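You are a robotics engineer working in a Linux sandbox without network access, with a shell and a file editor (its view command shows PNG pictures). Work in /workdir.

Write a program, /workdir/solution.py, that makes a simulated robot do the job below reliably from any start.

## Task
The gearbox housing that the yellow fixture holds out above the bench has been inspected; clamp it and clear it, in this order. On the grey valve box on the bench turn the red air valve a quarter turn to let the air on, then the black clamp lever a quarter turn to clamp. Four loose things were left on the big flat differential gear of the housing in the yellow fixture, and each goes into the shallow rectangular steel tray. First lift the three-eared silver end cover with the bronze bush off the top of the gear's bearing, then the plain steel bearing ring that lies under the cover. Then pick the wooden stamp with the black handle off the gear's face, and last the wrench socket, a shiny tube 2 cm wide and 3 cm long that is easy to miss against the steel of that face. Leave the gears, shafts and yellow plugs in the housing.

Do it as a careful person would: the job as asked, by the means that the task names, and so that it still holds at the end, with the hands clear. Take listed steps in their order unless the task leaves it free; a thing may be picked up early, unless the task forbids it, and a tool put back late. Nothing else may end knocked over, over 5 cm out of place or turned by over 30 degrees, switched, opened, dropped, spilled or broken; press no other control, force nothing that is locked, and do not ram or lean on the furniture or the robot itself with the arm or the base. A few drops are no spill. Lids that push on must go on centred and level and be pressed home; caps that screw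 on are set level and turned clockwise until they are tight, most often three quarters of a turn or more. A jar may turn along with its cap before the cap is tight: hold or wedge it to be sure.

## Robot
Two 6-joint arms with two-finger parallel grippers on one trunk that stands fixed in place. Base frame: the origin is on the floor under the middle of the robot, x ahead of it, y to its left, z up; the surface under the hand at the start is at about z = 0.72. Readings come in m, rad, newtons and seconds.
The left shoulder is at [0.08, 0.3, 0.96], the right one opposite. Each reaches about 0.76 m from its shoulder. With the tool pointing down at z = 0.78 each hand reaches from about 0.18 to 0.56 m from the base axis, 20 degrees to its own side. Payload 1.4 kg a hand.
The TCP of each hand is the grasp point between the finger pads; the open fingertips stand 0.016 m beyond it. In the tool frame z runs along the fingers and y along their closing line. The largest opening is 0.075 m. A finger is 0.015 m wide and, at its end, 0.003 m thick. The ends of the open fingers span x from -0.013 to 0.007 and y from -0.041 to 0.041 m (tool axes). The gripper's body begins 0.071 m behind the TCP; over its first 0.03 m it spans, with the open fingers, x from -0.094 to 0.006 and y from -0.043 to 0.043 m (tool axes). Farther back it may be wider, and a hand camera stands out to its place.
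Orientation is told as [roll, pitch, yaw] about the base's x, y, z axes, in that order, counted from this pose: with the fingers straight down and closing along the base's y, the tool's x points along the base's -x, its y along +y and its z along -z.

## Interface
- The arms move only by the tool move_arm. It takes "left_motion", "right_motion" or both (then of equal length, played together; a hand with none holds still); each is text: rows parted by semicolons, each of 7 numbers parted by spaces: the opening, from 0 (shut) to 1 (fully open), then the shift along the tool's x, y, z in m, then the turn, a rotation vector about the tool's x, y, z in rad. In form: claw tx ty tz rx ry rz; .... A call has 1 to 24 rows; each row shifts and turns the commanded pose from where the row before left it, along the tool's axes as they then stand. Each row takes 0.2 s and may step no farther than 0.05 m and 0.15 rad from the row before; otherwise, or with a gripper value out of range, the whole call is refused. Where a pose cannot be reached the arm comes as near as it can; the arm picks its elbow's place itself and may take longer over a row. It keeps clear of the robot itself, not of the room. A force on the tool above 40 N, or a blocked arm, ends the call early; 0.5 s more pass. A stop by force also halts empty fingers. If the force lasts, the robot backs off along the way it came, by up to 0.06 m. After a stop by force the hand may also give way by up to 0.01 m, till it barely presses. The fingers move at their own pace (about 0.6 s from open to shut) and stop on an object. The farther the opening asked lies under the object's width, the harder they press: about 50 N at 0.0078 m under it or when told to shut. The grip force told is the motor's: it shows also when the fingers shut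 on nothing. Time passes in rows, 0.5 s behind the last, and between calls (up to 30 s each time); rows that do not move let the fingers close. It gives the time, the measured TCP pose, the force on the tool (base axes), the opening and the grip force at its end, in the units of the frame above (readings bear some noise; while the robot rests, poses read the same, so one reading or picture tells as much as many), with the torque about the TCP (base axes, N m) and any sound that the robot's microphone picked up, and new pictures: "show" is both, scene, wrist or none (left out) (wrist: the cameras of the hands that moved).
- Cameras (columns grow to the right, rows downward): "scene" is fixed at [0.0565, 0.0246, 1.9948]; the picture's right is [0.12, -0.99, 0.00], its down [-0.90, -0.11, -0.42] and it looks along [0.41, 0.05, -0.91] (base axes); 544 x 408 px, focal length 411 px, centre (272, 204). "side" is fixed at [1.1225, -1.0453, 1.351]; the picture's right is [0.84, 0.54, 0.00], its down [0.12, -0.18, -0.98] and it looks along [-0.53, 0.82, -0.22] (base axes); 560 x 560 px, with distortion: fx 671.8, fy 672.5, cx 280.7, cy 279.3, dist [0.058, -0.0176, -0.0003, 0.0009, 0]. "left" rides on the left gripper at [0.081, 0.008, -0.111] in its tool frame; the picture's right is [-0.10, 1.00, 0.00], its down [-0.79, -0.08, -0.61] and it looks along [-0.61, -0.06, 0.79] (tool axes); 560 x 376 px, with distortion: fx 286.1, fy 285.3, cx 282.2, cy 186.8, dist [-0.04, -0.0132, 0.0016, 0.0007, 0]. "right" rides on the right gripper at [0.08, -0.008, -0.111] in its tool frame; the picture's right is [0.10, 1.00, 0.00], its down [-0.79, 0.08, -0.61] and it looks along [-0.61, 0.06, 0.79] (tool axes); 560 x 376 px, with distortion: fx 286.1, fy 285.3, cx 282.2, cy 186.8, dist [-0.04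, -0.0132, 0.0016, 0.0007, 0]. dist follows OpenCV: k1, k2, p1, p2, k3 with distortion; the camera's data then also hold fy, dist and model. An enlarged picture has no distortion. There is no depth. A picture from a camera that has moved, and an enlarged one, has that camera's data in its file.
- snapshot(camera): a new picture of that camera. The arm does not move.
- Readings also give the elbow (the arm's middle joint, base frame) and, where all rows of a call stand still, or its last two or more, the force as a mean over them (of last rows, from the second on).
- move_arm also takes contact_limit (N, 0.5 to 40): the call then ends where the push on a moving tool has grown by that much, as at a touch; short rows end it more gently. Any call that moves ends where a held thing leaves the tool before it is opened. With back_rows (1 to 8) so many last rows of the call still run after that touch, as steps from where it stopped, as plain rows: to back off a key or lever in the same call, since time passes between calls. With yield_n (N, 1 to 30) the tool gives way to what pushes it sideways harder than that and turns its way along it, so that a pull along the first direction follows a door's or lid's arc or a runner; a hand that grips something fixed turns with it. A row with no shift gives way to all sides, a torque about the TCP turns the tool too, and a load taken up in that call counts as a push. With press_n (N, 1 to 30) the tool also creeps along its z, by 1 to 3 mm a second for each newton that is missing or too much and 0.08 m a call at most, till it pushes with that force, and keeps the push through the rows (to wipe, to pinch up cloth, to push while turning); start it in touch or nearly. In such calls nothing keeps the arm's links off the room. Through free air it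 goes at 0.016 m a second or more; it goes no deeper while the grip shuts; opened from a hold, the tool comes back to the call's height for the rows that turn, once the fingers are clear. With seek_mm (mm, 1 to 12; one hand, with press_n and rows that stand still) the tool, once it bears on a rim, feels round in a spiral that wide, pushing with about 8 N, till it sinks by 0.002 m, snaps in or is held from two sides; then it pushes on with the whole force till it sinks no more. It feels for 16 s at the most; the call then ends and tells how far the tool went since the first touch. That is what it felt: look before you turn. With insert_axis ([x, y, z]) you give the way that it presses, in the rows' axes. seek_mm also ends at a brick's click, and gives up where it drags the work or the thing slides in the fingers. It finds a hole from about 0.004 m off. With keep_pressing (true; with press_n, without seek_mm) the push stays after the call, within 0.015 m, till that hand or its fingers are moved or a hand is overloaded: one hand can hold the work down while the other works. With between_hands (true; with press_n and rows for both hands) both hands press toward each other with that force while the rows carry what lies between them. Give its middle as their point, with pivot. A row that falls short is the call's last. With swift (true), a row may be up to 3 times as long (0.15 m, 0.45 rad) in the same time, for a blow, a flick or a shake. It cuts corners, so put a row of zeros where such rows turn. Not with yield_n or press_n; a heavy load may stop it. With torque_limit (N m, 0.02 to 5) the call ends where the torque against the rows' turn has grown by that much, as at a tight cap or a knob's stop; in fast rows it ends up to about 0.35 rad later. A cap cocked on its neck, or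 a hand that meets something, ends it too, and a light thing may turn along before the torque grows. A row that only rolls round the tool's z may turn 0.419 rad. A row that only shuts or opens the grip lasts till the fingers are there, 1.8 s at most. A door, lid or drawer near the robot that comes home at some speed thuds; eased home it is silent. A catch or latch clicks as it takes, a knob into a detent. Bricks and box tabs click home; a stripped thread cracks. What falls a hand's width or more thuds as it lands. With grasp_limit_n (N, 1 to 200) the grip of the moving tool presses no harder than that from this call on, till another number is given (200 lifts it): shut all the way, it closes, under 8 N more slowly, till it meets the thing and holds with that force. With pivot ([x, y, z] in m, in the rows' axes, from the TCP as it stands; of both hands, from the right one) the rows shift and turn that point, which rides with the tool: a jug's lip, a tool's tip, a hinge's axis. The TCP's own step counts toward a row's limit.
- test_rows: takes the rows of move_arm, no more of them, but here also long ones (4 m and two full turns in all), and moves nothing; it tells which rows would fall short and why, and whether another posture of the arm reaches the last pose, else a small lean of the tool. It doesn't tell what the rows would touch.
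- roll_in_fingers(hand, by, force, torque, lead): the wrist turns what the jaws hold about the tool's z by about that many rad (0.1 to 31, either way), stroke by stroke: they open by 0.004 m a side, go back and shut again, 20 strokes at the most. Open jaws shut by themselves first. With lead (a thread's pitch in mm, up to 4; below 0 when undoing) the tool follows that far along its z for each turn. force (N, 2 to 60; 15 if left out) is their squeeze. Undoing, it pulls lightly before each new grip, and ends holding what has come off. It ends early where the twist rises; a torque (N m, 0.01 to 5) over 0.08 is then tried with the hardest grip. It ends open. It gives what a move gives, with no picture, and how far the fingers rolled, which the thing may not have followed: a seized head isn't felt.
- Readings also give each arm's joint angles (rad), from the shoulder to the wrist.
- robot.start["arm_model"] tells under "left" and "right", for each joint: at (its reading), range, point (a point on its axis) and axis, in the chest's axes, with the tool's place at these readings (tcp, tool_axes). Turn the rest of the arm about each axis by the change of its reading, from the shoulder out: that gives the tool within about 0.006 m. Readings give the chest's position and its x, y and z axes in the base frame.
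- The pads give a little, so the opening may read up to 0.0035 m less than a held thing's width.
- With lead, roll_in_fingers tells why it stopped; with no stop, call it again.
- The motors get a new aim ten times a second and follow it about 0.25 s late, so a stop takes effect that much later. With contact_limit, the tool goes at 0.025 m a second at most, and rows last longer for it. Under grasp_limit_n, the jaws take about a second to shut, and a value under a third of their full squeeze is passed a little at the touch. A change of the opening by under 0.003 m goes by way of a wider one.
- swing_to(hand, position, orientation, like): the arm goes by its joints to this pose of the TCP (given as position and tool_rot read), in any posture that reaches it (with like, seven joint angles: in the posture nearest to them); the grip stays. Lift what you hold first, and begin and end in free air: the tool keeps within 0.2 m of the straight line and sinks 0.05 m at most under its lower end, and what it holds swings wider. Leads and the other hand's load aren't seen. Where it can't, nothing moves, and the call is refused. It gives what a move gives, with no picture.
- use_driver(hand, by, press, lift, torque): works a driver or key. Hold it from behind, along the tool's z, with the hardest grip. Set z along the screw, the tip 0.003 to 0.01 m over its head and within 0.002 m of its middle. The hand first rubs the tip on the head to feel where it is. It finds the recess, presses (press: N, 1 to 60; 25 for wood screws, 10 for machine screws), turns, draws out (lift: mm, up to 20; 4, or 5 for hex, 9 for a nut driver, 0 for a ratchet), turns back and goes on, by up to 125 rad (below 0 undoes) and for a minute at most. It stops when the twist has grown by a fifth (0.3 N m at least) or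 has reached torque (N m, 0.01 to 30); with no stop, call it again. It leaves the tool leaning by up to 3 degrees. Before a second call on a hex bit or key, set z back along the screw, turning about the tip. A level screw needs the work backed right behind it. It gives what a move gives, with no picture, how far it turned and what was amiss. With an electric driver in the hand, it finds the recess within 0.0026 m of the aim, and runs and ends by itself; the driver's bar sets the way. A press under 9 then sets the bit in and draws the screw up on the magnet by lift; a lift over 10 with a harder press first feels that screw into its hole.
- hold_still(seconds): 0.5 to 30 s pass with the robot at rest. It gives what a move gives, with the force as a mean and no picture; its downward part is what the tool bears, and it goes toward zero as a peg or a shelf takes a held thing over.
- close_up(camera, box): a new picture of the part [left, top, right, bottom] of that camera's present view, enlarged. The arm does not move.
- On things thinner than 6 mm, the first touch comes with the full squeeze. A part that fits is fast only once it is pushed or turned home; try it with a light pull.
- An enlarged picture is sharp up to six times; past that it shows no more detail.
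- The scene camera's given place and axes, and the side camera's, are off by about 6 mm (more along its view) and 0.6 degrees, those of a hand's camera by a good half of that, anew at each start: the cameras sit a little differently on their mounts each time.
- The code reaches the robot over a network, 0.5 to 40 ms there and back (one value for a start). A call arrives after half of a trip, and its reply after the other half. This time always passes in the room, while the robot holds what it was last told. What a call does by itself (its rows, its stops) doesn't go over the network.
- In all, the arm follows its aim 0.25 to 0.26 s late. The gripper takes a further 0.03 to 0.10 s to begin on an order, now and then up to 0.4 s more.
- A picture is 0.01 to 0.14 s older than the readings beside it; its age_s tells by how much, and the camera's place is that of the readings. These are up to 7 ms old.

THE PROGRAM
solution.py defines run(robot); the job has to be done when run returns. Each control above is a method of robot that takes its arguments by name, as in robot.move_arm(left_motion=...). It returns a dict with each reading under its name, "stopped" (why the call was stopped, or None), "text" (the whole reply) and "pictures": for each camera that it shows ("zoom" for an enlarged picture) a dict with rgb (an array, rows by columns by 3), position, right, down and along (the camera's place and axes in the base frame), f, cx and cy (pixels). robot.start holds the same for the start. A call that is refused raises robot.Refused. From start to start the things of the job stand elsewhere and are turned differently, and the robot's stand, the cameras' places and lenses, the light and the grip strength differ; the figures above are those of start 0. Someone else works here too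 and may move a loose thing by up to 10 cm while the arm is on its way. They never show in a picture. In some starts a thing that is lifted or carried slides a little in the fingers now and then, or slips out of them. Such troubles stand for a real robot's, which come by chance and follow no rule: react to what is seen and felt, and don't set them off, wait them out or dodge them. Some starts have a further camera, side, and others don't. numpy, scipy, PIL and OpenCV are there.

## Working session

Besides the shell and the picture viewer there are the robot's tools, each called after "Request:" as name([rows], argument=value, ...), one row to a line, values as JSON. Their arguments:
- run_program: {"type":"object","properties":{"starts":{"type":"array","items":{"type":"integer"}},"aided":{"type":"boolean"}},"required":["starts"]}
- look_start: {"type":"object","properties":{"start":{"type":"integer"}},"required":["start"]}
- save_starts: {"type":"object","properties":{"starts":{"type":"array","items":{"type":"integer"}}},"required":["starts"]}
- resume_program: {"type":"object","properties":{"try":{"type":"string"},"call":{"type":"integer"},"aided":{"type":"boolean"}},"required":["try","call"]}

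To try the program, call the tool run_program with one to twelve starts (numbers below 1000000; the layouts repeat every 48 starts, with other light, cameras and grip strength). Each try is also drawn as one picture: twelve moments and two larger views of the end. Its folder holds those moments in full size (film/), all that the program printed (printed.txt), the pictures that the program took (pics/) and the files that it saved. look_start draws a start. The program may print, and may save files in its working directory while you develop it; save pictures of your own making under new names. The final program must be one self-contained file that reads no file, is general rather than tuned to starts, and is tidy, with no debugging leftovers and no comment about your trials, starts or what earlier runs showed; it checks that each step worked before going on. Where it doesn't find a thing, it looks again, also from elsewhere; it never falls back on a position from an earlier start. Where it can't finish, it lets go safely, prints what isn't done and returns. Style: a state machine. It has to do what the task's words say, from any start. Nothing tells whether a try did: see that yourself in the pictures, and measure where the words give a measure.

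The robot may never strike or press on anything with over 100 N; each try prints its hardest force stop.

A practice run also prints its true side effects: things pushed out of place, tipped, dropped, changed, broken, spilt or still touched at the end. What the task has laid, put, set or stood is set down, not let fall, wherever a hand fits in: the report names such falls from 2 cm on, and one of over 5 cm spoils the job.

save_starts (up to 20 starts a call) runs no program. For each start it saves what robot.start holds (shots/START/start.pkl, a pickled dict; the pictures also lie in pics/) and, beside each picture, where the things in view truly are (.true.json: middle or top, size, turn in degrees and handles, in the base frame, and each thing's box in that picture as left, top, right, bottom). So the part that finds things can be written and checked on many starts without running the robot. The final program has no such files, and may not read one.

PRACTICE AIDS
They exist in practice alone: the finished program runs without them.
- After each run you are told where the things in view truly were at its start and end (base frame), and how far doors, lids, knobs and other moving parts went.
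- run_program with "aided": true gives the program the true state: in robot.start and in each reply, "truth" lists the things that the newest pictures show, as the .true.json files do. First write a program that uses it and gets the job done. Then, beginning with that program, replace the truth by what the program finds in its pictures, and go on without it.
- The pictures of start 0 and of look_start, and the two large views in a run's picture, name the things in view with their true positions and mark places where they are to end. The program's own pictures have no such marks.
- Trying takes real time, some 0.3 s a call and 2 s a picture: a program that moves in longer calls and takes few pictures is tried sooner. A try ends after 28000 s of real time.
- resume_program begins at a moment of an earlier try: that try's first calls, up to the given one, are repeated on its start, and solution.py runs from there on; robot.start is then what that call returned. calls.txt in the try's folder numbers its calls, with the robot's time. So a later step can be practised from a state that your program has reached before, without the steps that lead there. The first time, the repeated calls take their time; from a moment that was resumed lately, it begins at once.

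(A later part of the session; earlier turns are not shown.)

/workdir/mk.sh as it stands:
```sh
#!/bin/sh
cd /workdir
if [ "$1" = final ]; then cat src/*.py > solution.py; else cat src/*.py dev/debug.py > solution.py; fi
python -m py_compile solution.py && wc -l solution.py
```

```bash
cd /workdir; cat src/60_ways.py; cat dev/debug.py
```

```text
# ---------------------------------------------------------------- ways for the hand that clears the gear

SLOPE = 0.4  # of the way down to a part on the gear
COLUMN = (0.95, 1.1, 1.27)  # heights of the stops in the free column of air between the robot and the housing


class Grip(NamedTuple):
    part: Part
    pose: Pose
    opening: float
    widths: tuple
    merit: float
    slide: float = 0  # degrees round the gear's axis, for a part that is to be slid and not lifted


def best(grips):
    return max(grips, key=lambda grip: grip.merit, default=None)


def tips_at(point, heading, dip, beyond):
    """The pose with the fingertips at the height of a point, and so far beyond it."""
    axes = attitude(heading, dip)
    return Pose(point + level(heading) * beyond - axes @ FINGERTIP, axes)


def way_to(pose):
    """Places of the TCP as it comes down to a grip on the gear."""
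    return np.array([pose.moved(back, back * SLOPE).at for back in (0, 0.012, 0.024, 0.04, 0.06)])


def way_from(pose):
    """Poses that draw the open fingers off a part that they have set down."""
    return pose.backed(0.02).moved(up=0.022), pose.moved(0.02, 0.08)


def hovering(pose, back):
    """Drawn back from a grip, at a height where the fingers pass over everything on the gear."""
    return pose.moved(back, FACE_Z + 0.1 - pose.point(FINGERTIP)[2])


def entry(pose):
    """Where the way to a pinch begins."""
    return pose.backed(0.08).moved(up=0.05)


def shunned(part, heading):
    return sum(0.005 * math.exp(-((heading - missed) / 12) ** 2) for missed in part.missed)


class Ways:
    """Chooses poses that the arm reaches and that keep the hand clear of things."""

    def __init__(self, cell, hand):
        self.cell, self.hand = cell, hand
        self.corners = np.sign(level(hand.heading_to(cell.tray.at)) @ cell.tray.axes)[:2]

    def feasible(self, *poses):
        """Whether the arm reaches poses over the bench, with its wrist well clear of the housing."""
        wrists = np.array([pose.point(WRIST) for pose in poses])
        return self.cell.fixed(BULGES).distance(wrists).min() > 0.11 and self.hand.reaches(*poses)

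    def before_gear(self, z):
        heading = self.hand.heading_to(self.cell.gear.at)
        at = self.cell.gear.at - level(heading) * np.interp(z, [1.15, 1.27], [0.26, 0.23])
        dip = np.interp(z, [0.93, 1.27], [60, 30])
        return self.hand.steepest(np.r_[at[:2], z], heading, dip + np.array([0, -4, 6, -8, 12, -12, -16]))

    def upward(self):
        return [self.before_gear(z) for z in COLUMN if z > min(self.hand.pose().at[2] - 0.03, COLUMN[1])]

    def downward(self):
        return [self.before_gear(z) for z in COLUMN[::-1] if z < max(self.hand.pose().at[2] + 0.08, COLUMN[1])]

    def lookouts(self):
        """Raised poses in which the arm hides different parts of the bench."""
        top, hand = self.before_gear(COLUMN[-1]), self.hand
        poses = [top.swung(hand.chain.shoulder, -hand.outward * swing) for swing in (30, 55)]
        return [top] + [pose for pose in poses if abs(angles_of(pose.axes)[0]) < 80 and hand.reaches(pose)]

    def over_gear(self, part):
        hand, at = self.hand, part.thing.at
        poses = [hovering(tips_at(at, hand.heading_to(at), dip, 0.0), 0.09) for dip in (20, 16, 12, 8, 4)]
        return next((pose for pose in poses if hand.reaches(pose.moved(back=-0.02))), poses[-1])

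    def over_bench(self, thing):
        """A pose from which the hand's camera takes in as much as it can of a thing on the bench."""
        hand, foot, hull, poses = self.hand, thing.footprint()[0], thing.hull(), []
        for back, swing, dip in product((0.1, 0.06, 0.02, -0.04, -0.08), range(-60, 61, 20), range(46, 89, 6)):
            heading = hand.heading_to(foot) + swing
            pose = Pose(foot - level(heading) * back + UP * 0.16, attitude(heading, dip))
            poses.append((hand.share_in_view(pose, hull) - 0.003 * abs(swing) - 0.004 * abs(dip - 70), pose))
        for _, pose in sorted(poses, key=lambda pair: -pair[0]):
            if hand.clearance(*pose, FULL_OPENING, [TRUNK, self.cell.fixed(BULGES)]) > 0.025 and self.feasible(pose):
                return pose
        raise Trouble('the %s hand cannot get over that part of the bench' % hand.side)

    def grips(self, part, headings=None, slide=0, ignored=None):
        """Ways to hold a part that stands on the gear, and to slide it some degrees round the gear's axis.

        Their merit is in the room round the fingers and the camera, a deep hold, and a bent elbow."""
        hand, cell, point = self.hand, self.cell, part.thing.at + UP * part.tips
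        straight = hand.heading_to(point)
        loose, housing = [cell.fixed(GEAR), *cell.things_on('gear', part, ignored)], [cell.fixed(BULGES)]
        for heading, beyond in product(headings or straight + np.arange(-54, 55, 3), (0.005, 0.008, 0.011)):
            for dip in range(0, 31, 2):
                pose = tips_at(point, heading, dip, beyond)
                ends = [pose.swung(cell.gear.at, angle) for angle in {0, slide}]
                solved = [hand.solve(end) for end in ends]
                if not all(reached for _, reached in solved):
                    break
                room, gap = (min(hand.clearance(way_to(end), end.axes, part.opening, things).min() for end in ends)
                             for things in (loose, housing))
                if room > 0.0 and gap > -0.008:
                    stretch = max(0.7 - min(angles[2] for angles, _ in solved), 0)
                    merit = (min(room, 0.006) + min(2.5 * gap, gap, 0.006) + beyond + 2e-4 * min(dip, 20)
                             - 0.17 * stretch ** 2 - 5e-5 * abs(heading - straight) - shunned(part, heading))
                    yield Grip(part, pose, part.opening, part.widths, merit, slide)

    def plan_slide(self, part, least):
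        """A grip that slides the stamp to where it leaves a part a grip of more than some merit, or None."""
        hand, stamp, centre = self.hand, self.cell.stamp, self.cell.gear.at
        free, merits = sorted(self.grips(part, ignored=stamp), key=lambda grip: -grip.merit)[:250], {}
        obstacles = [self.cell.fixed(HOUSING), *self.cell.things_on('gear', stamp, part)]
        for sense in (1, -1):
            for angle in sense * np.arange(8, 81, 8):
                slid = stamp.thing.swung(centre, angle)
                if min(thing.distance(slid.hull() + UP * 0.01).min() for thing in obstacles) < 0.006:
                    break
                rooms = [hand.clearance(way_to(grip.pose), grip.pose.axes, grip.opening, [slid]).min() for grip in free]
                merits[angle] = max([-1.0] + [grip.merit + min(room - 0.012, 0) for grip, room in zip(free, rooms)])
        for angle in sorted(merits, key=lambda angle: 1e-4 * abs(angle) - merits[angle]):
            grip = merits[angle] > least and best(self.grips(stamp, slide=angle))
            if grip and grip.merit > 0.018:
                return grip
        return None

    def plan_grip(self, part):
        """The best grip for a part on the gear; or one that slides the stamp aside, if that makes much more room."""
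        grip, stamp = best(self.grips(part)), self.cell.stamp
        if part is self.cell.ring and stamp.thing and not (grip and grip.merit > 0.016):
            grip = self.plan_slide(part, grip.merit + 0.002 if grip else 0.0) or grip
        if not grip:
            raise Trouble('there is no room to take the %s' % part.name)
        return grip

    def pinch_poses(self, thing, pinch, dips):
        """Poses with the pads at a pinch and the fingers clear of what the thing lies on, and what each costs."""
        hand, lifts = self.hand, np.arange(0, 0.0085, 0.001)
        straight, ground = hand.heading_to(thing.at), Thing([Solid((-50, 1), 60)], thing.footprint()[0])
        for twist, dip in product(range(0, 360, pinch.every), dips):
            point = thing.world((level(twist) * pinch.radius + UP * pinch.z) / 1000)
            across = thing.axes @ spin(twist) @ pinch.closing
            across *= math.copysign(1, across @ level(straight + 90))
            heading, roll = bearing(across) - 90, math.degrees(math.atan2(across[2], np.linalg.norm(across[:2])))
            axes = attitude(heading, dip, roll)
            places = point - axes @ PAD + UP * lifts[:, None]
            free = np.minimum(hand.clearance(places, axes, pinch.width / 1000 + 0.003, [thing, ground]),
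                              hand.clearance(places, axes, pinch.opening(), [ground])) > -0.001
            if abs(roll) < 50 and free.any():
                cost = 1e-4 * abs(roll) + 4e-5 * abs(wrap(heading - straight))
                cost += 0.3 * lifts[free.argmax()] + 3e-5 * abs(dip - np.mean(dips))
                yield Pose(places[free.argmax()], axes), cost

    def plan_pinch(self, part):
        """The way to take up a fallen part, as it lies, that leaves the most room round the hand."""
        hand, cell, grips = self.hand, self.cell, []
        if part.thing.at[2] > HIGH_UP:
            dips, margin, near = range(0, 41, 5), -0.006, [cell.fixed(GEAR), *cell.things_on('gear')]
        else:
            dips, margin = range(48, 91, 6), 0.01
            near = [cell.fixed(BLUE_TRAY), Thing(TRAY_WALLS, cell.tray.at, cell.tray.yaw), cell.box, *cell.levers,
                    *cell.things_on('tray')]
        for rank, pinch in enumerate(part.pinches):
            width, opening = pinch.width / 1000, pinch.opening()
            for pose, cost in self.pinch_poses(part.thing, pinch, dips):
                if self.feasible(pose, entry(pose)):
                    way = np.array([pose.backed(back).at for back in (0.005, 0.015, 0.04, 0.08)] + [entry(pose).at])
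                    room = min(hand.clearance(way, pose.axes, opening, [part.thing, *near]).min(),
                               hand.clearance(way, pose.axes, opening, [TRUNK, cell.fixed(BULGES)]).min() - margin)
                    if room > 0.001:
                        merit = min(room, 0.008) - cost - 0.002 * rank - shunned(part, angles_of(pose.axes)[0])
                        grips.append(Grip(part, pose, opening, (max(width - 0.008, EMPTY), width + 0.008), merit))
        if not grips:
            raise Trouble('there is no room to take up the %s' % part.name)
        return best(grips)

    def spots_for(self, part, tray, bounds):
        """The best spots for a part in a tray, and their merits: towards its corner, with room left for the rest."""
        spots = np.array([(x, y, 4) for x in range(-60, 61, 6) for y in range(-80, 81, 8)]) / 1000
        bias, spots = 0.06 * spots[:, :2] @ (self.corners * part.corner), tray.world(spots)
        room = np.min([thing.distance(spots + UP * 0.005) for thing in bounds], axis=0)
        room[TRUNK.distance(spots + UP * 0.12) < 0.065] = -1
        apart, size = np.linalg.norm(spots[:, None] - spots, axis=2), part.thing.footprint()[1]
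        free, least = np.minimum(room, apart - size), np.minimum(room - size, 0.008)
        for other in (thing.footprint()[1] for thing in self.cell.things_on('gear')):
            then = np.argmax(np.minimum(free - other, 0.008) + 0.06 * apart, axis=1)
            least = np.minimum(least, free[np.arange(len(spots)), then] - other)
            free = np.minimum(free, apart[then] - other)
        merits = np.minimum(room - size, 0.01) + 2 * least + bias
        top = np.argsort(-merits)[:40]
        return spots[top], merits[top]

    def plan_place(self, grip, tray):
        """A pose that sets a held part down in a tray, and the part as it will then lie."""
        hand, cell, part = self.hand, self.cell, grip.part
        foot, (held, steep, roll) = part.thing.footprint()[0], angles_of(grip.pose.axes)
        tips = grip.pose.point(FINGERTIP) - foot
        tips[2] = max(tips[2] - 0.001, 0.002)
        laid = cell.things_on('tray')
        bounds = [Thing(TRAY_WALLS, tray.at, tray.yaw), *(thing.plinth(12) for thing in laid)]
        (spots, merits), plans = self.spots_for(part, tray, bounds), []
        for swing, dip in product(range(-90, 91, 15), range(28, 89, 4)):
            heading = hand.heading_to(tray.at) + swing
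            axes = attitude(heading, dip, roll)
            places = spots + spin(heading - held) @ tips - axes @ FINGERTIP
            gaps = np.minimum(hand.clearance(places, axes, grip.opening, [*bounds, *laid, cell.box, *cell.levers]),
                              hand.clearance(places, axes, grip.opening, [TRUNK]) - 0.008)
            most = min(places[0, 2] + (axes @ hand.mount.at)[2] - 0.018 - BENCH_Z, 0.008)
            tilt = abs(dip - steep)
            scores = merits + np.minimum(gaps, most) - max(2e-4 * tilt, 2e-3 * (tilt - 36)) - 5e-5 * abs(swing)
            plans += [(score, Pose(at, axes), heading, spot) for score, at, spot in zip(scores, places, spots)]
        for _, pose, heading, spot in sorted(plans, key=lambda plan: -plan[0])[:2000]:
            if self.feasible(*way_from(pose), pose.moved(up=0.08), pose):
                return pose, part.thing.swung(foot, heading - held).shifted(spot - foot)
        raise Trouble('the tray is out of reach')


# ================================================================ development logging
import time as _time, traceback as _tb
np.set_printoptions(suppress=True, linewidth=220, precision=1)
_S = {'n': 0, 'truth': {}, 't0': _time.time(), 'job': None, 'sim': 0}
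_NAMES = {id(COVER): 'bearing end cover', id(RING): 'bearing outer ring', id(STAMP): 'inspection stamp', id(SOCKET): 'socket', id(TRAY): 'steel drip tray'}

def _log(*a):
    with open('log.txt', 'a') as f: print('[%5.1f]' % _S['sim'], *a, file=f)
    if a[0] in ('  SOUND',) or a[0].startswith('END'): print('[%5.1f]' % _S['sim'], *[str(x)[:150] for x in a])

def _save(view, things, tag, others=()):
    _S['n'] += 1
    s = 2 if view.size[0] == 560 else 1.5
    im = cv2.resize(view.rgb, None, fx=s, fy=s, interpolation=cv2.INTER_CUBIC)
    for u, v in np.rint((view.pixels(Sketch(view, things, others, 0, 3000).pairs[:, 0]) + .5) * s - .5).astype(int):
        im[v, max(u - 1, 0):u + 1] = (255, 0, 0)
    if view.size[0] == 560: im = im[::-1, ::-1].copy()
    cv2.putText(im, '%d %s' % (_S['n'], tag), (6, im.shape[0] - 8), 0, 0.7, (255, 255, 0), 2)
    cv2.imwrite('d%03d.jpg' % _S['n'], im[..., ::-1])
    return _S['n']

_fit = Fit.__init__
def _f(self, *a, **k):
    _fit(self, *a, **k); _S['fit'] = self
Fit.__init__ = _f

def dip_of(a): return angles_of(a)[1]
def _tilt(t): return np.degrees(np.arccos(np.clip(t.axes[2, 2], -1, 1)))
_seek = seek
def seek(view, things, *a, **k):
    out, fit = _seek(view, things, *a, **k)
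    if _S.get('quiet'): return out, fit
    name = _NAMES.get(id(things[0].shape), 'other%d' % len(things[0].shape))
    n = [_save(v, out, name) for v in [view] if (v.size[0] == 560 and name != 'steel drip tray') or v.f > 600]
    _log('  seek', name, n, 'at', out[0].at * 1000, 'yaw %.0f' % out[0].yaw, 'moved', (out[0].at - things[0].at) * 1000, 'e %.2f t %.2f' % (fit.edges, fit.tint))
    return out, fit
_rec = recognise
def recognise(view, part, spot, reach, others):
    _S['quiet'] = 1; t, e = _rec(view, part, spot, reach, others); _S['quiet'] = 0
    if t is None: return t, e
    _log('  recognise', _NAMES[id(part.shape)], _save(view, [t], 'recognise %.2f' % e), 'spot', spot * 1000, 'foot', t.footprint()[0] * 1000, 'tilt %.0f e %.2f' % (_tilt(t), e))
    return t, e
_chg = Cell.changes
def _c(self, part):
    out = list(_chg(self, part)); _S['n'] += 1; im = self.scene.rgb.copy(); im[np.isnan(self.bare_detail() - self.backdrop)] //= 2; im = cv2.resize(im, None, fx=1.5, fy=1.5)
    for k, p in enumerate(out): cv2.putText(im, str(k), tuple(int(x) for x in self.scene.pixels(p) * 1.5), 0, 0.5, (255, 0, 0), 1)
    cv2.imwrite('d%03d.jpg' % _S['n'], im[..., ::-1]); _log('  changes', _S['n'], len(out)); return out
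Cell.changes = _c

import pickle as _pk
_look = Hand.look
def _l(self):
    v = _look(self); _S['look'] = v; return v
Hand.look = _l
_odd = odd_spot
def odd_spot(*a):
    out = _odd(*a); _log('  odd_spot', out[0] * 1000, '%.2f' % out[1]); return out
_reg = Hand.register
def _err(h):
    p, r = h.pose(), h.reading()
    return (p.at - r.at) * 1000, np.degrees(rotvec(r.axes.T @ p.axes))
def _r(self, things, *a, **k):
    prior = copy.deepcopy(self.beliefs[self.site]); view = None
    try:
        view = _reg(self, things, *a, **k)
    finally:
        f = _S['fit']; v = f.sketch.view; v = v.placed(f.undone(Pose(v.eye, v.axes)))
        n = _save(v, things, 'reg %s %.2f' % (self.site, f.edges))
        now = _err(self); post = self.beliefs[self.site]; self.beliefs[self.site] = prior; old = _err(self); self.beliefs[self.site] = post
        _log('  register', self.site, n, 'e %.2f' % f.edges, 'off', now[0], now[1], 'change', now[0] - old[0], now[1] - old[1], 'q', np.degrees(post.error[:6]), post.error[6:] * 1000)
        names = {id(globals()[k]): k for k in ('COVER', 'RING', 'STAMP', 'SOCKET', 'TRAY', 'VALVE_BOX')}
        _pk.dump(dict(n=n, site=self.site, side=self.side, jpg=cv2.imencode('.png', v.rgb)[1], f=v.f, centre=v.centre, eye=v.eye, axes=v.axes, mount=tuple(self.mount), laden=bool(self.laden),
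                      reply={k: x for k, x in self.reply.items() if k.startswith(self.side)}, e=f.edges, truth=_S.get('raw'),
                      things=[(names.get(id(t.shape), 'gear' if len(t.shape) > 9 else t.shape[0].tint), t.at, t.yaw) for t in things]), open('look%03d.pkl' % n, 'wb'))
    return view
Hand.register = _r

_follow = Hand.follow
def _s(self, goals, pace, *a, **k):
    _follow(self, goals, pace, *a, **k)
    _log('  move', goals[-1].at * 1000, 'dip %.0f' % dip_of(goals[-1].axes), 'miss', (goals[-1].at - self.pose().at) * 1000, 'lag', (self.command.at - self.reading().at) * 1000, 'w %.1f' % (self.width() * 1000), 'elbow', self.reply[self.side + '_joint angles'][3])
Hand.follow = _s

_aim = Hand.aim
def _a(self, point):
    t, b = _S['sim'], point - self.pose().at; _aim(self, point)
    _log('  aim', point * 1000, 'from', b * 1000, 'to', (point - self.pose().at) * 1000, 'dip %.1f' % dip_of(self.pose().axes), 'F', self.force())
Hand.aim = _a
Hand.force = lambda self: np.array(self.reply[self.side + '_contact_force'])

_send = Hand.send
def _se(self, rows, **k):
    try: return _send(self, rows, **k)
    finally:
        _S['sim'] = self.reply['time_s']; _S.setdefault('trace', []).append(0)
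        if 'heard:' in self.reply['text']: _log('  heard', re.search('heard:.*', self.reply['text'])[0])
        if self.reply['stopped']: _log('  STOP', self.reply['stopped'])
        if 'out of reach' in self.reply['text']: _log('  STOP', re.search('out of reach.*', self.reply['text'])[0][40:])
        _r = self.reading()
        with open('moves.txt', 'a') as f: print('[%5.1f]' % _S['sim'], self.side, len(rows), 'cmd', self.command.at * 1000, 'read-cmd', (_r.at - self.command.at) * 1000, np.degrees(rotvec(_r.axes @ self.command.axes.T)), 'F', self.force(), 'w %.1f' % (self.width() * 1000), np.round(self.reply[self.side + '_joint angles'], 2).tolist(), repr([l for l in self.reply['text'].split('\n') if not l.startswith(('left_', 'right_', 'chest', 'time_s', 'left joints', 'right joints'))]), file=f)
        if not np.any(rows): _log('  jaws', self.claw, self.width(), 'F', self.force())
Hand.send = _se

class _Robot:
    def __init__(self, r): self._r = r
    def __getattr__(self, k):
        f = getattr(self._r, k)
        if k not in ('snapshot', 'close_up'): return f
        def g(**kw):
            out = f(**kw)
            _S['raw'] = out.get('truth')
            for t in out.get('truth') or []:
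                if t['name'] in list(_NAMES.values()) + ['red air valve', 'black clamp lever']:
                    c = np.array(t['centre']); old = _S['truth'].get(t['name'])
                    if old is None or np.linalg.norm(c - old) > 0.0015:
                        _log('    TRUTH', t['name'], c * 1000, t.get('yaw'), 'tilt', t.get('tilt'), t.get('foot_top_z')); _S['truth'][t['name']] = c
            return out
        return g

def _grip(self, out):
    p = out.pose; cl = lambda th: 1000 * self.hand.clearance(p.at, p.axes, out.opening, th)
    _log('  plan_grip', out.part.name, 'slide', out.slide, p.at * 1000, 'heading %.0f dip %.0f merit %.1f' % (bearing(p.axes[:, 2]), dip_of(p.axes), out.merit * 1000), 'room %.1f gap %.1f' % (cl([self.cell.fixed(GEAR)] + self.cell.things_on('gear', out.part)), cl([self.cell.fixed(BULGES)])), 'q', np.round(self.hand.solve(p)[0], 2).tolist())

def _wrap(cls, name):
    f = getattr(cls, name)
    def g(self, *a, **k):
        if name == 'close_in': _grip(self.ways, self.grip)
        if cls is Job: _log('STATE', name, getattr(self.cell.next_part(), 'name', ''), 'real %.0f' % (_time.time() - _S['t0']))
        try: out = f(self, *a, **k)
        except Trouble as e:
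            _log('TROUBLE', e); raise
        if name == 'plan_place':
            p = out[0]; obs = [Thing(TRAY_WALLS, a[1].at, a[1].yaw), self.cell.box, TRUNK] + self.cell.things_on('tray')
            _log('  ' + name, p.at * 1000, np.array(angles_of(p.axes)), 'gap %.1f' % (1000 * self.hand.clearance(p.at, p.axes, a[0].opening, obs)), 'local', a[1].local(out[1].footprint()[0]) * 1000)
        if name == 'plan_pinch':
            _log('  ' + name, out.pose.at * 1000, np.array(angles_of(out.pose.axes)), 'local', a[0].thing.local(out.pose.point(PAD)) * 1000, 'opening %.0f merit %.1f' % (out.opening * 1000, out.merit * 1000))
        if name == 'plan_grip': _grip(self, out)
        return out
    g.__name__ = name
    setattr(cls, name, g)
_STATES = 'survey look_again view_levers turn_lever leave_levers view_bench view_gear choose_grip approach close_in slide_aside lift carry lay_down check_laid withdraw recover search view_astray pinch give_up'.split()
for _n in _STATES: _wrap(Job, _n)
for _n in ('plan_grip', 'plan_pinch', 'plan_place'): _wrap(Ways, _n)

_run = run
def run(robot):
    try: _run(_Robot(robot))
    except Trouble: pass
    except Exception: print(_tb.format_exc()[-500:]); _log(_tb.format_exc())
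    _log('END real %.0f' % (_time.time() - _S['t0']))
```

```bash
cd /workdir; ./mk.sh; grep -c "hook" solution.py; tail -5 solution.py; awk 'length>120' src/*.py | wc -l
```

```text
1741 solution.py
0
def run(robot):
    try: _run(_Robot(robot))
    except Trouble: pass
    except Exception: print(_tb.format_exc()[-500:]); _log(_tb.format_exc())
    _log('END real %.0f' % (_time.time() - _S['t0']))
0
```

Request:
run_program(starts=[21,23,24,25,26,27,29,31], aided=true)

```text
start 21: the program ran to its end; ended at 475 s after 287 calls; force stops 0; side effects: none; picture: runs/046_start21/film.png
truly, at the start (base frame, m): red air valve middle [0.63, -0.146, 0.794], turned to 0.0 degrees (shut 0.0, open 90.0); black clamp lever middle [0.646, -0.255, 0.794], turned to 90.0 degrees (shut 0.0, open 90.0); bearing end cover middle [0.68, 0.246, 1.227], turned -90.0 degrees; steel drip tray middle [0.403, 0.033, 0.732], turned -142.0 degrees; bearing outer ring middle [0.677, 0.249, 1.209], turned -90.0 degrees; inspection stamp middle [0.608, 0.208, 1.195], turned -59.0 degrees; socket middle [0.615, 0.29, 1.175], turned -90.0 degrees; taper roller bearing middle [0.61, 0.31, 0.735], turned -90.0 degrees; taper roller bearing middle [0.61, 0.23, 0.735], turned -60.0 degrees; taper roller bearing middle [0.61, 0.15, 0.735], turned -30.0 degrees; blue parts tray middle [0.66, 0.19, 0.729], turned -90.0 degrees; taper roller bearing middle [0.61, 0.07, 0.735], turned 0.0 degrees; differential gear middle [0.677, 0.249, 1.111], turned -39.0 degrees; plugs drawer middle [0.436, -0.07, 0.597], slid to 0.0 (shut 0.0, open 0.36); bolts drawer middle [0.436, -0.57, 0.597], slid to 0.0 (shut 0.0, open 0.36); short-pinion output shaft middle [0.732, 0.135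, 1.082], turned -22.0 degrees
truly, at the end (base frame, m): red air valve middle [0.646, -0.13, 0.794], turned to 90.0 degrees (shut 0.0, open 90.0); black clamp lever middle [0.63, -0.271, 0.794], turned to -0.0 degrees (shut 0.0, open 90.0); bearing end cover middle [0.449, 0.011, 0.734], turned -139.0 degrees; steel drip tray middle [0.403, 0.033, 0.732], turned -142.0 degrees; bearing outer ring middle [0.353, 0.045, 0.732], turned -155.0 degrees; inspection stamp middle [0.39, 0.11, 0.758], turned -65.0 degrees; socket middle [0.394, -0.042, 0.738], turned -40.0 degrees; taper roller bearing middle [0.61, 0.31, 0.735], turned -90.0 degrees; taper roller bearing middle [0.61, 0.23, 0.735], turned -60.0 degrees; taper roller bearing middle [0.61, 0.15, 0.735], turned -30.0 degrees; differential gear middle [0.677, 0.249, 1.111], turned -39.0 degrees; bronze bush middle [0.449, 0.011, 0.745], slid to 0.0 (shut 0.0, open 0.011); blue parts tray middle [0.66, 0.19, 0.729], turned -90.0 degrees; taper roller bearing middle [0.61, 0.07, 0.735], turned 0.0 degrees; short-pinion output shaft middle [0.732, 0.135, 1.082], turned -22.0 degrees; gearbox housing middle [0.756, 0.218, 1.061], turned -39.0 degrees
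truly, parts that move: red air valve turns from 0 (shut) to 90 (open) degrees: 0 at the start, 0 to 90 on the way, 90 at the end; black clamp lever turns from 0 (shut) to 90 (open) degrees: 90 at the start, -0 to 90 on the way, -0 at the end; plugs drawer slides from 0 (shut) to 360 (open) mm: 0 at the start, 0 to 0 on the way, 0 at the end; bolts drawer slides from 0 (shut) to 360 (open) mm: 0 at the start, 0 to 0 on the way, 0 at the end; gauge plunger slides from 0 (shut) to 37 (open) mm: -0 at the start, -0 to -0 on the way, -0 at the end; bronze bush slides from 0 (shut) to 11 (open) mm: 0 at the start, 0 to 0 on the way, 0 at the end; yellow clamp jaw slides from -3 (shut) to 40 (open) mm: 0.7 at the start, 0.7 to 0.7 on the way, 0.7 at the end
Setback: the fingers did not get the end cover.
All done.
[474.6] END real 966

start 23: the program ran to its end; ended at 426 s after 259 calls; force stops 0; side effects: none; picture: runs/046_start23/film.png
truly, at the start (base frame, m): red air valve middle [0.58, -0.146, 0.794], turned to 0.0 degrees (shut 0.0, open 90.0); black clamp lever middle [0.596, -0.255, 0.794], turned to 90.0 degrees (shut 0.0, open 90.0); bearing end cover middle [0.63, 0.246, 1.227], turned -90.0 degrees; steel drip tray middle [0.365, 0.022, 0.732], turned -149.0 degrees; bearing outer ring middle [0.627, 0.249, 1.209], turned -90.0 degrees; inspection stamp middle [0.558, 0.208, 1.195], turned -59.0 degrees; socket middle [0.565, 0.29, 1.175], turned -90.0 degrees; taper roller bearing middle [0.56, 0.31, 0.735], turned -90.0 degrees; taper roller bearing middle [0.56, 0.23, 0.735], turned -60.0 degrees; taper roller bearing middle [0.56, 0.15, 0.735], turned -30.0 degrees; blue parts tray middle [0.61, 0.19, 0.729], turned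 -90.0 degrees; plugs drawer middle [0.386, -0.07, 0.597], slid to 0.0 (shut 0.0, open 0.36); taper roller bearing middle [0.56, 0.07, 0.735], turned 0.0 degrees; differential gear middle [0.627, 0.249, 1.111], turned -39.0 degrees; gauge plunger middle [0.64, -0.63, 0.801], slid to -0.0 (shut 0.0, open 0.037)
truly, at the end (base frame, m): red air valve middle [0.596, -0.13, 0.794], turned to 90.0 degrees (shut 0.0, open 90.0); black clamp lever middle [0.58, -0.271, 0.794], turned to -0.0 degrees (shut 0.0, open 90.0); bearing end cover middle [0.409, -0.008, 0.734], turned -114.0 degrees; steel drip tray middle [0.358, 0.028, 0.732], turned -150.0 degrees; bearing outer ring middle [0.352, 0.075, 0.732], turned -86.0 degrees; inspection stamp middle [0.327, 0.016, 0.758], turned -145.0 degrees; socket middle [0.364, -0.043, 0.734], turned -166.0 degrees; taper roller bearing middle [0.56, 0.31, 0.735], turned -90.0 degrees; taper roller bearing middle [0.56, 0.23, 0.735], turned -60.0 degrees; differential gear middle [0.627, 0.249, 1.111], turned -39.0 degrees; taper roller bearing middle [0.56, 0.15, 0.735], turned -30.0 degrees; blue parts tray middle [0.61, 0.19, 0.729], turned -90.0 degrees; taper roller bearing middle [0.56, 0.07, 0.735], turned 0.0 degrees; bronze bush middle [0.409, -0.008, 0.745], slid to 0.0 (shut 0.0, open 0.011); short-pinion output shaft middle [0.682, 0.135, 1.082], turned -22.0 degrees; gearbox housing middle [0.706, 0.218, 1.061], turned -39.0 degrees
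truly, parts that move: red air valve turns from 0 (shut) to 90 (open) degrees: 0 at the start, 0 to 90 on the way, 90 at the end; black clamp lever turns from 0 (shut) to 90 (open) degrees: 90 at the start, -0 to 90 on the way, -0 at the end; plugs drawer slides from 0 (shut) to 360 (open) mm: 0 at the start, 0 to 0 on the way, 0 at the end; gauge plunger slides from 0 (shut) to 37 (open) mm: -0 at the start, -0 to -0 on the way, -0 at the end; bronze bush slides from 0 (shut) to 11 (open) mm: 0 at the start, 0 to 0 on the way, 0 at the end; yellow clamp jaw slides from -3 (shut) to 40 (open) mm: 0.7 at the start, 0.7 to 0.7 on the way, 0.7 at the end; bolts drawer slides from 0 (shut) to 360 (open) mm: 0 at the start, 0 to 0 on the way, 0 at the end; gauge lifting lever turns from 0 (shut) to 60 (open) degrees: -0 at the start, -0 to -0 on the way, -0 at the end
All done.
[425.9] END real 876

start 24: the program ran to its end; ended at 403 s after 237 calls; force stops 0; side effects: none; picture: runs/046_start24/film.png
truly, at the start (base frame, m): red air valve middle [0.58, -0.146, 0.794], turned to 0.0 degrees (shut 0.0, open 90.0); black clamp lever middle [0.596, -0.255, 0.794], turned to 90.0 degrees (shut 0.0, open 90.0); bearing end cover middle [0.63, 0.246, 1.227], turned -90.0 degrees; steel drip tray middle [0.347, 0.03, 0.732], turned 64.0 degrees; bearing outer ring middle [0.627, 0.249, 1.209], turned -90.0 degrees; inspection stamp middle [0.558, 0.208, 1.195], turned -59.0 degrees; socket middle [0.565, 0.29, 1.175], turned -90.0 degrees; taper roller bearing middle [0.56, 0.31, 0.735], turned -90.0 degrees; taper roller bearing middle [0.56, 0.23, 0.735], turned -60.0 degrees; taper roller bearing middle [0.56, 0.15, 0.735], turned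 -30.0 degrees; blue parts tray middle [0.61, 0.19, 0.729], turned -90.0 degrees; plugs drawer middle [0.386, -0.07, 0.597], slid to 0.0 (shut 0.0, open 0.36); taper roller bearing middle [0.56, 0.07, 0.735], turned 0.0 degrees; differential gear middle [0.627, 0.249, 1.111], turned -39.0 degrees; gauge plunger middle [0.64, -0.63, 0.801], slid to -0.0 (shut 0.0, open 0.037)
truly, at the end (base frame, m): red air valve middle [0.596, -0.13, 0.794], turned to 90.0 degrees (shut 0.0, open 90.0); black clamp lever middle [0.58, -0.271, 0.794], turned to -0.0 degrees (shut 0.0, open 90.0); bearing end cover middle [0.381, -0.008, 0.734], turned -133.0 degrees; steel drip tray middle [0.347, 0.03, 0.732], turned 64.0 degrees; bearing outer ring middle [0.322, 0.068, 0.732], turned -100.0 degrees; inspection stamp middle [0.273, 0.026, 0.758], turned -142.0 degrees; socket middle [0.393, 0.055, 0.738], turned -135.0 degrees; taper roller bearing middle [0.56, 0.23, 0.735], turned -60.0 degrees; taper roller bearing middle [0.56, 0.31, 0.735], turned -90.0 degrees; taper roller bearing middle [0.56, 0.15, 0.735], turned -30.0 degrees; differential gear middle [0.627, 0.249, 1.111], turned -39.0 degrees; blue parts tray middle [0.61, 0.19, 0.729], turned -90.0 degrees; bronze bush middle [0.381, -0.008, 0.745], slid to 0.0 (shut 0.0, open 0.011); taper roller bearing middle [0.56, 0.07, 0.735], turned 0.0 degrees; short-pinion output shaft middle [0.682, 0.135, 1.082], turned -22.0 degrees; bolts drawer middle [0.386, -0.57, 0.597], slid to 0.0 (shut 0.0, open 0.36)
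truly, parts that move: red air valve turns from 0 (shut) to 90 (open) degrees: 0 at the start, 0 to 90 on the way, 90 at the end; black clamp lever turns from 0 (shut) to 90 (open) degrees: 90 at the start, -0 to 90 on the way, -0 at the end; plugs drawer slides from 0 (shut) to 360 (open) mm: 0 at the start, 0 to 0 on the way, 0 at the end; gauge plunger slides from 0 (shut) to 37 (open) mm: -0 at the start, -0 to -0 on the way, -0 at the end; bronze bush slides from 0 (shut) to 11 (open) mm: 0 at the start, 0 to 0 on the way, 0 at the end; bolts drawer slides from 0 (shut) to 360 (open) mm: 0 at the start, 0 to 0 on the way, 0 at the end; yellow clamp jaw slides from -3 (shut) to 40 (open) mm: 0.7 at the start, 0.7 to 0.7 on the way, 0.7 at the end; gauge lifting lever turns from 0 (shut) to 60 (open) degrees: -0 at the start, -0 to -0 on the way, -0 at the end
All done.
[403.2] END real 800

start 25: the program ran to its end; ended at 445 s after 261 calls; force stops 0; side effects: none; picture: runs/046_start25/film.png
truly, at the start (base frame, m): red air valve middle [0.63, -0.146, 0.794], turned to 0.0 degrees (shut 0.0, open 90.0); black clamp lever middle [0.646, -0.255, 0.794], turned to 90.0 degrees (shut 0.0, open 90.0); bearing end cover middle [0.68, 0.246, 1.227], turned -90.0 degrees; steel drip tray middle [0.421, -0.005, 0.732], turned -30.0 degrees; bearing outer ring middle [0.677, 0.249, 1.209], turned -90.0 degrees; inspection stamp middle [0.608, 0.208, 1.195], turned -59.0 degrees; socket middle [0.615, 0.29, 1.175], turned -90.0 degrees; taper roller bearing middle [0.61, 0.31, 0.735], turned -90.0 degrees; taper roller bearing middle [0.61, 0.23, 0.735], turned -60.0 degrees; taper roller bearing middle [0.61, 0.15, 0.735], turned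 -30.0 degrees; blue parts tray middle [0.66, 0.19, 0.729], turned -90.0 degrees; taper roller bearing middle [0.61, 0.07, 0.735], turned 0.0 degrees; plugs drawer middle [0.436, -0.07, 0.597], slid to 0.0 (shut 0.0, open 0.36); differential gear middle [0.677, 0.249, 1.111], turned -39.0 degrees; bolts drawer middle [0.436, -0.57, 0.597], slid to 0.0 (shut 0.0, open 0.36); short-pinion output shaft middle [0.732, 0.135, 1.082], turned -22.0 degrees
truly, at the end (base frame, m): red air valve middle [0.646, -0.13, 0.794], turned to 90.0 degrees (shut 0.0, open 90.0); black clamp lever middle [0.63, -0.271, 0.794], turned to -0.0 degrees (shut 0.0, open 90.0); bearing end cover middle [0.424, -0.059, 0.734], turned -129.0 degrees; steel drip tray middle [0.421, -0.005, 0.732], turned -30.0 degrees; bearing outer ring middle [0.42, 0.035, 0.732], turned -113.0 degrees; inspection stamp middle [0.484, 0.032, 0.758], turned -71.0 degrees; socket middle [0.343, -0.025, 0.738], turned -99.0 degrees; taper roller bearing middle [0.61, 0.23, 0.735], turned -60.0 degrees; taper roller bearing middle [0.61, 0.31, 0.735], turned -90.0 degrees; taper roller bearing middle [0.61, 0.15, 0.735], turned -30.0 degrees; differential gear middle [0.677, 0.249, 1.111], turned -39.0 degrees; blue parts tray middle [0.66, 0.19, 0.729], turned -90.0 degrees; taper roller bearing middle [0.61, 0.07, 0.735], turned 0.0 degrees; short-pinion output shaft middle [0.732, 0.135, 1.082], turned -22.0 degrees; bronze bush middle [0.424, -0.059, 0.745], slid to 0.0 (shut 0.0, open 0.011); gearbox housing middle [0.756, 0.218, 1.061], turned -39.0 degrees
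truly, parts that move: red air valve turns from 0 (shut) to 90 (open) degrees: 0 at the start, 0 to 90 on the way, 90 at the end; black clamp lever turns from 0 (shut) to 90 (open) degrees: 90 at the start, -0 to 90 on the way, -0 at the end; plugs drawer slides from 0 (shut) to 360 (open) mm: 0 at the start, 0 to 0 on the way, 0 at the end; bolts drawer slides from 0 (shut) to 360 (open) mm: 0 at the start, 0 to 0 on the way, 0 at the end; gauge power key slides from 0 (shut) to 2 (open) mm: -0 at the start, -0 to -0 on the way, -0 at the end; gauge plunger slides from 0 (shut) to 37 (open) mm: -0 at the start, -0 to -0 on the way, -0 at the end; bronze bush slides from 0 (shut) to 11 (open) mm: 0 at the start, 0 to 0 on the way, 0 at the end; yellow clamp jaw slides from -3 (shut) to 40 (open) mm: 0.7 at the start, 0.7 to 0.7 on the way, 0.7 at the end
All done.
[445.4] END real 880

start 26: the program ran to its end; ended at 399 s after 241 calls; force stops 0; side effects: bearing cup on the floor; picture: runs/046_start26/film.png
truly, at the start (base frame, m): red air valve middle [0.58, -0.146, 0.794], turned to 0.0 degrees (shut 0.0, open 90.0); black clamp lever middle [0.596, -0.255, 0.794], turned to 90.0 degrees (shut 0.0, open 90.0); bearing end cover middle [0.63, 0.246, 1.227], turned -90.0 degrees; steel drip tray middle [0.352, -0.095, 0.732], turned -121.0 degrees; bearing outer ring middle [0.627, 0.249, 1.209], turned -90.0 degrees; inspection stamp middle [0.558, 0.208, 1.195], turned -59.0 degrees; socket middle [0.565, 0.29, 1.175], turned -90.0 degrees; taper roller bearing middle [0.56, 0.31, 0.735], turned -90.0 degrees; taper roller bearing middle [0.56, 0.23, 0.735], turned -60.0 degrees; taper roller bearing middle [0.56, 0.15,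 0.735], turned -30.0 degrees; blue parts tray middle [0.61, 0.19, 0.729], turned -90.0 degrees; plugs drawer middle [0.386, -0.07, 0.597], slid to 0.0 (shut 0.0, open 0.36); taper roller bearing middle [0.56, 0.07, 0.735], turned 0.0 degrees; bolts drawer middle [0.386, -0.57, 0.597], slid to 0.0 (shut 0.0, open 0.36); differential gear middle [0.627, 0.249, 1.111], turned -39.0 degrees; gauge plunger middle [0.64, -0.63, 0.801], slid to -0.0 (shut 0.0, open 0.037)
truly, at the end (base frame, m): red air valve middle [0.596, -0.13, 0.794], turned to 90.0 degrees (shut 0.0, open 90.0); black clamp lever middle [0.58, -0.271, 0.794], turned to -0.0 degrees (shut 0.0, open 90.0); bearing end cover middle [0.387, -0.14, 0.734], turned -142.0 degrees; steel drip tray middle [0.352, -0.095, 0.732], turned -121.0 degrees; bearing outer ring middle [-1.398, -0.169, 0.033], turned 4.0 degrees; inspection stamp middle [0.284, -0.093, 0.758], turned -131.0 degrees; socket middle [0.402, -0.075, 0.738], turned -145.0 degrees; taper roller bearing middle [0.56, 0.23, 0.735], turned -60.0 degrees; taper roller bearing middle [0.56, 0.31, 0.735], turned -90.0 degrees; differential gear middle [0.627, 0.249, 1.111], turned -39.0 degrees; taper roller bearing middle [0.56, 0.15, 0.735], turned -30.0 degrees; blue parts tray middle [0.61, 0.19, 0.729], turned -90.0 degrees; taper roller bearing middle [0.56, 0.07, 0.735], turned 0.0 degrees; short-pinion output shaft middle [0.682, 0.135, 1.082], turned -22.0 degrees; gearbox housing middle [0.706, 0.218, 1.061], turned -39.0 degrees; wide-gear output shaft middle [0.758, 0.261, 1.079], turned -5.0 degrees
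truly, parts that move: red air valve turns from 0 (shut) to 90 (open) degrees: 0 at the start, 0 to 90 on the way, 90 at the end; black clamp lever turns from 0 (shut) to 90 (open) degrees: 90 at the start, -0 to 90 on the way, -0 at the end; plugs drawer slides from 0 (shut) to 360 (open) mm: 0 at the start, 0 to 0 on the way, 0 at the end; bolts drawer slides from 0 (shut) to 360 (open) mm: 0 at the start, 0 to 0 on the way, 0 at the end; gauge plunger slides from 0 (shut) to 37 (open) mm: -0 at the start, -0 to -0 on the way, -0 at the end; bronze bush slides from 0 (shut) to 11 (open) mm: 0 at the start, 0 to 0 on the way, 0 at the end; yellow clamp jaw slides from -3 (shut) to 40 (open) mm: 0.7 at the start, 0.7 to 0.7 on the way, 0.7 at the end; gauge lifting lever turns from 0 (shut) to 60 (open) degrees: -0 at the start, -0 to -0 on the way, -0 at the end
Setback: the left arm stopped in row 24 (left hand): the held thing left the tool; the commanded pose is now the measured one.
Not done: the bearing ring.
[399.0] END real 824

start 27: the program ran to its end; ended at 414 s after 238 calls; force stops 0; side effects: none; picture: runs/046_start27/film.png
truly, at the start (base frame, m): red air valve middle [0.58, -0.146, 0.794], turned to 0.0 degrees (shut 0.0, open 90.0); black clamp lever middle [0.596, -0.255, 0.794], turned to 90.0 degrees (shut 0.0, open 90.0); bearing end cover middle [0.63, 0.246, 1.227], turned -90.0 degrees; steel drip tray middle [0.344, -0.192, 0.732], turned 55.0 degrees; bearing outer ring middle [0.627, 0.249, 1.209], turned -90.0 degrees; inspection stamp middle [0.558, 0.208, 1.195], turned -59.0 degrees; socket middle [0.565, 0.29, 1.175], turned -90.0 degrees; taper roller bearing middle [0.56, 0.31, 0.735], turned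 -90.0 degrees; taper roller bearing middle [0.56, 0.23, 0.735], turned -60.0 degrees; taper roller bearing middle [0.56, 0.15, 0.735], turned -30.0 degrees; blue parts tray middle [0.61, 0.19, 0.729], turned -90.0 degrees; plugs drawer middle [0.386, -0.07, 0.597], slid to 0.0 (shut 0.0, open 0.36); taper roller bearing middle [0.56, 0.07, 0.735], turned 0.0 degrees; bolts drawer middle [0.386, -0.57, 0.597], slid to 0.0 (shut 0.0, open 0.36); differential gear middle [0.627, 0.249, 1.111], turned -39.0 degrees; gauge plunger middle [0.64, -0.63, 0.801], slid to -0.0 (shut 0.0, open 0.037)
truly, at the end (base frame, m): red air valve middle [0.596, -0.13, 0.794], turned to 90.0 degrees (shut 0.0, open 90.0); black clamp lever middle [0.58, -0.271, 0.794], turned to -0.0 degrees (shut 0.0, open 90.0); bearing end cover middle [0.368, -0.238, 0.734], turned -145.0 degrees; steel drip tray middle [0.344, -0.192, 0.732], turned 55.0 degrees; bearing outer ring middle [0.327, -0.148, 0.732], turned -129.0 degrees; inspection stamp middle [0.268, -0.189, 0.758], turned -124.0 degrees; socket middle [0.423, -0.181, 0.738], turned -166.0 degrees; taper roller bearing middle [0.56, 0.31, 0.735], turned -90.0 degrees; taper roller bearing middle [0.56, 0.23, 0.735], turned -60.0 degrees; taper roller bearing middle [0.56, 0.15, 0.735], turned -30.0 degrees; differential gear middle [0.627, 0.249, 1.111], turned -39.0 degrees; blue parts tray middle [0.61, 0.19, 0.729], turned -90.0 degrees; taper roller bearing middle [0.56, 0.07, 0.735], turned 0.0 degrees; short-pinion output shaft middle [0.682, 0.135, 1.082], turned -22.0 degrees; bronze bush middle [0.368, -0.238, 0.745], slid to 0.0 (shut 0.0, open 0.011); gearbox housing middle [0.706, 0.218, 1.061], turned -39.0 degrees
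truly, parts that move: red air valve turns from 0 (shut) to 90 (open) degrees: 0 at the start, 0 to 90 on the way, 90 at the end; black clamp lever turns from 0 (shut) to 90 (open) degrees: 90 at the start, 0 to 90 on the way, -0 at the end; plugs drawer slides from 0 (shut) to 360 (open) mm: 0 at the start, 0 to 0 on the way, 0 at the end; bolts drawer slides from 0 (shut) to 360 (open) mm: 0 at the start, 0 to 0 on the way, 0 at the end; gauge plunger slides from 0 (shut) to 37 (open) mm: -0 at the start, -0 to -0 on the way, -0 at the end; bronze bush slides from 0 (shut) to 11 (open) mm: 0 at the start, 0 to 0 on the way, 0 at the end; yellow clamp jaw slides from -3 (shut) to 40 (open) mm: 0.7 at the start, 0.7 to 0.7 on the way, 0.7 at the end; gauge lifting lever turns from 0 (shut) to 60 (open) degrees: -0 at the start, -0 to -0 on the way, -0 at the end
All done.
[414.4] END real 811

start 29: the program ran to its end; ended at 402 s after 233 calls; force stops 0; side effects: none; picture: runs/046_start29/film.png
truly, at the start (base frame, m): red air valve middle [0.58, -0.146, 0.794], turned to 0.0 degrees (shut 0.0, open 90.0); black clamp lever middle [0.596, -0.255, 0.794], turned to 90.0 degrees (shut 0.0, open 90.0); bearing end cover middle [0.63, 0.246, 1.227], turned -90.0 degrees; steel drip tray middle [0.388, -0.047, 0.732], turned 8.0 degrees; bearing outer ring middle [0.627, 0.249, 1.209], turned -90.0 degrees; inspection stamp middle [0.558, 0.208, 1.195], turned -59.0 degrees; socket middle [0.565, 0.29, 1.175], turned -90.0 degrees; taper roller bearing middle [0.56, 0.31, 0.735], turned -90.0 degrees; taper roller bearing middle [0.56, 0.23, 0.735], turned -60.0 degrees; taper roller bearing middle [0.56, 0.15, 0.735], turned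 -30.0 degrees; blue parts tray middle [0.61, 0.19, 0.729], turned -90.0 degrees; plugs drawer middle [0.386, -0.07, 0.597], slid to 0.0 (shut 0.0, open 0.36); taper roller bearing middle [0.56, 0.07, 0.735], turned 0.0 degrees; bolts drawer middle [0.386, -0.57, 0.597], slid to 0.0 (shut 0.0, open 0.36); differential gear middle [0.627, 0.249, 1.111], turned -39.0 degrees; gauge plunger middle [0.64, -0.63, 0.801], slid to -0.0 (shut 0.0, open 0.037)
truly, at the end (base frame, m): red air valve middle [0.596, -0.13, 0.794], turned to 90.0 degrees (shut 0.0, open 90.0); black clamp lever middle [0.58, -0.271, 0.794], turned to -0.0 degrees (shut 0.0, open 90.0); bearing end cover middle [0.416, -0.083, 0.734], turned -134.0 degrees; steel drip tray middle [0.388, -0.047, 0.732], turned 8.0 degrees; bearing outer ring middle [0.361, -0.01, 0.732], turned -72.0 degrees; inspection stamp middle [0.417, 0.028, 0.758], turned -98.0 degrees; socket middle [0.358, -0.123, 0.738], turned -167.0 degrees; taper roller bearing middle [0.56, 0.23, 0.735], turned -60.0 degrees; taper roller bearing middle [0.56, 0.15, 0.735], turned -30.0 degrees; differential gear middle [0.627, 0.249, 1.111], turned -39.0 degrees; blue parts tray middle [0.61, 0.19, 0.729], turned -90.0 degrees; taper roller bearing middle [0.56, 0.07, 0.735], turned 0.0 degrees; short-pinion output shaft middle [0.682, 0.135, 1.082], turned -22.0 degrees; bolts drawer middle [0.386, -0.57, 0.597], slid to 0.0 (shut 0.0, open 0.36); bronze bush middle [0.416, -0.083, 0.745], slid to 0.0 (shut 0.0, open 0.011); gearbox housing middle [0.706, 0.218, 1.061], turned -39.0 degrees
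truly, parts that move: red air valve turns from 0 (shut) to 90 (open) degrees: 0 at the start, 0 to 90 on the way, 90 at the end; black clamp lever turns from 0 (shut) to 90 (open) degrees: 90 at the start, -0 to 90 on the way, -0 at the end; plugs drawer slides from 0 (shut) to 360 (open) mm: 0 at the start, 0 to 0 on the way, 0 at the end; bolts drawer slides from 0 (shut) to 360 (open) mm: 0 at the start, 0 to 0 on the way, 0 at the end; gauge plunger slides from 0 (shut) to 37 (open) mm: -0 at the start, -0 to -0 on the way, -0 at the end; bronze bush slides from 0 (shut) to 11 (open) mm: 0 at the start, 0 to 0 on the way, 0 at the end; yellow clamp jaw slides from -3 (shut) to 40 (open) mm: 0.7 at the start, 0.7 to 0.7 on the way, 0.7 at the end
All done.
[402.4] END real 816

start 31: the program ran to its end; ended at 471 s after 271 calls; force stops 0; side effects: none; picture: runs/046_start31/film.png
truly, at the start (base frame, m): red air valve middle [0.63, -0.146, 0.794], turned to 0.0 degrees (shut 0.0, open 90.0); black clamp lever middle [0.646, -0.255, 0.794], turned to 90.0 degrees (shut 0.0, open 90.0); bearing end cover middle [0.68, 0.246, 1.227], turned -90.0 degrees; steel drip tray middle [0.396, -0.098, 0.732], turned -133.0 degrees; bearing outer ring middle [0.677, 0.249, 1.209], turned -90.0 degrees; inspection stamp middle [0.608, 0.208, 1.195], turned -59.0 degrees; socket middle [0.615, 0.29, 1.175], turned -90.0 degrees; taper roller bearing middle [0.61, 0.31, 0.735], turned -90.0 degrees; taper roller bearing middle [0.61, 0.23, 0.735], turned -60.0 degrees; taper roller bearing middle [0.61, 0.15, 0.735], turned -30.0 degrees; blue parts tray middle [0.66, 0.19, 0.729], turned -90.0 degrees; taper roller bearing middle [0.61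, 0.07, 0.735], turned 0.0 degrees; plugs drawer middle [0.436, -0.07, 0.597], slid to 0.0 (shut 0.0, open 0.36); differential gear middle [0.677, 0.249, 1.111], turned -39.0 degrees; short-pinion output shaft middle [0.732, 0.135, 1.082], turned -22.0 degrees
truly, at the end (base frame, m): red air valve middle [0.646, -0.13, 0.794], turned to 90.0 degrees (shut 0.0, open 90.0); black clamp lever middle [0.63, -0.271, 0.794], turned to -0.0 degrees (shut 0.0, open 90.0); bearing end cover middle [0.42, -0.16, 0.734], turned -140.0 degrees; steel drip tray middle [0.396, -0.098, 0.732], turned -133.0 degrees; bearing outer ring middle [0.373, -0.066, 0.732], turned -124.0 degrees; inspection stamp middle [0.433, -0.075, 0.758], turned -75.0 degrees; socket middle [0.487, -0.105, 0.738], turned 174.0 degrees; taper roller bearing middle [0.61, 0.23, 0.735], turned -60.0 degrees; taper roller bearing middle [0.61, 0.31, 0.735], turned -90.0 degrees; taper roller bearing middle [0.61, 0.15, 0.735], turned -30.0 degrees; differential gear middle [0.677, 0.249, 1.111], turned -39.0 degrees; blue parts tray middle [0.66, 0.19, 0.729], turned -90.0 degrees; taper roller bearing middle [0.61, 0.07, 0.735], turned 0.0 degrees; short-pinion output shaft middle [0.732, 0.135, 1.082], turned -22.0 degrees; gearbox housing middle [0.756, 0.218, 1.061], turned -39.0 degrees; wide-gear output shaft middle [0.808, 0.261, 1.079], turned -5.0 degrees
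truly, parts that move: red air valve turns from 0 (shut) to 90 (open) degrees: 0 at the start, 0 to 90 on the way, 90 at the end; black clamp lever turns from 0 (shut) to 90 (open) degrees: 90 at the start, -0 to 90 on the way, -0 at the end; plugs drawer slides from 0 (shut) to 360 (open) mm: 0 at the start, 0 to 0 on the way, 0 at the end; bronze bush slides from 0 (shut) to 11 (open) mm: 0 at the start, 0 to 0 on the way, 0 at the end; yellow clamp jaw slides from -3 (shut) to 40 (open) mm: 0.7 at the start, 0.7 to 0.7 on the way, 0.7 at the end; bolts drawer slides from 0 (shut) to 360 (open) mm: 0 at the start, 0 to 0 on the way, 0 at the end
All done.
[470.8] END real 988
```

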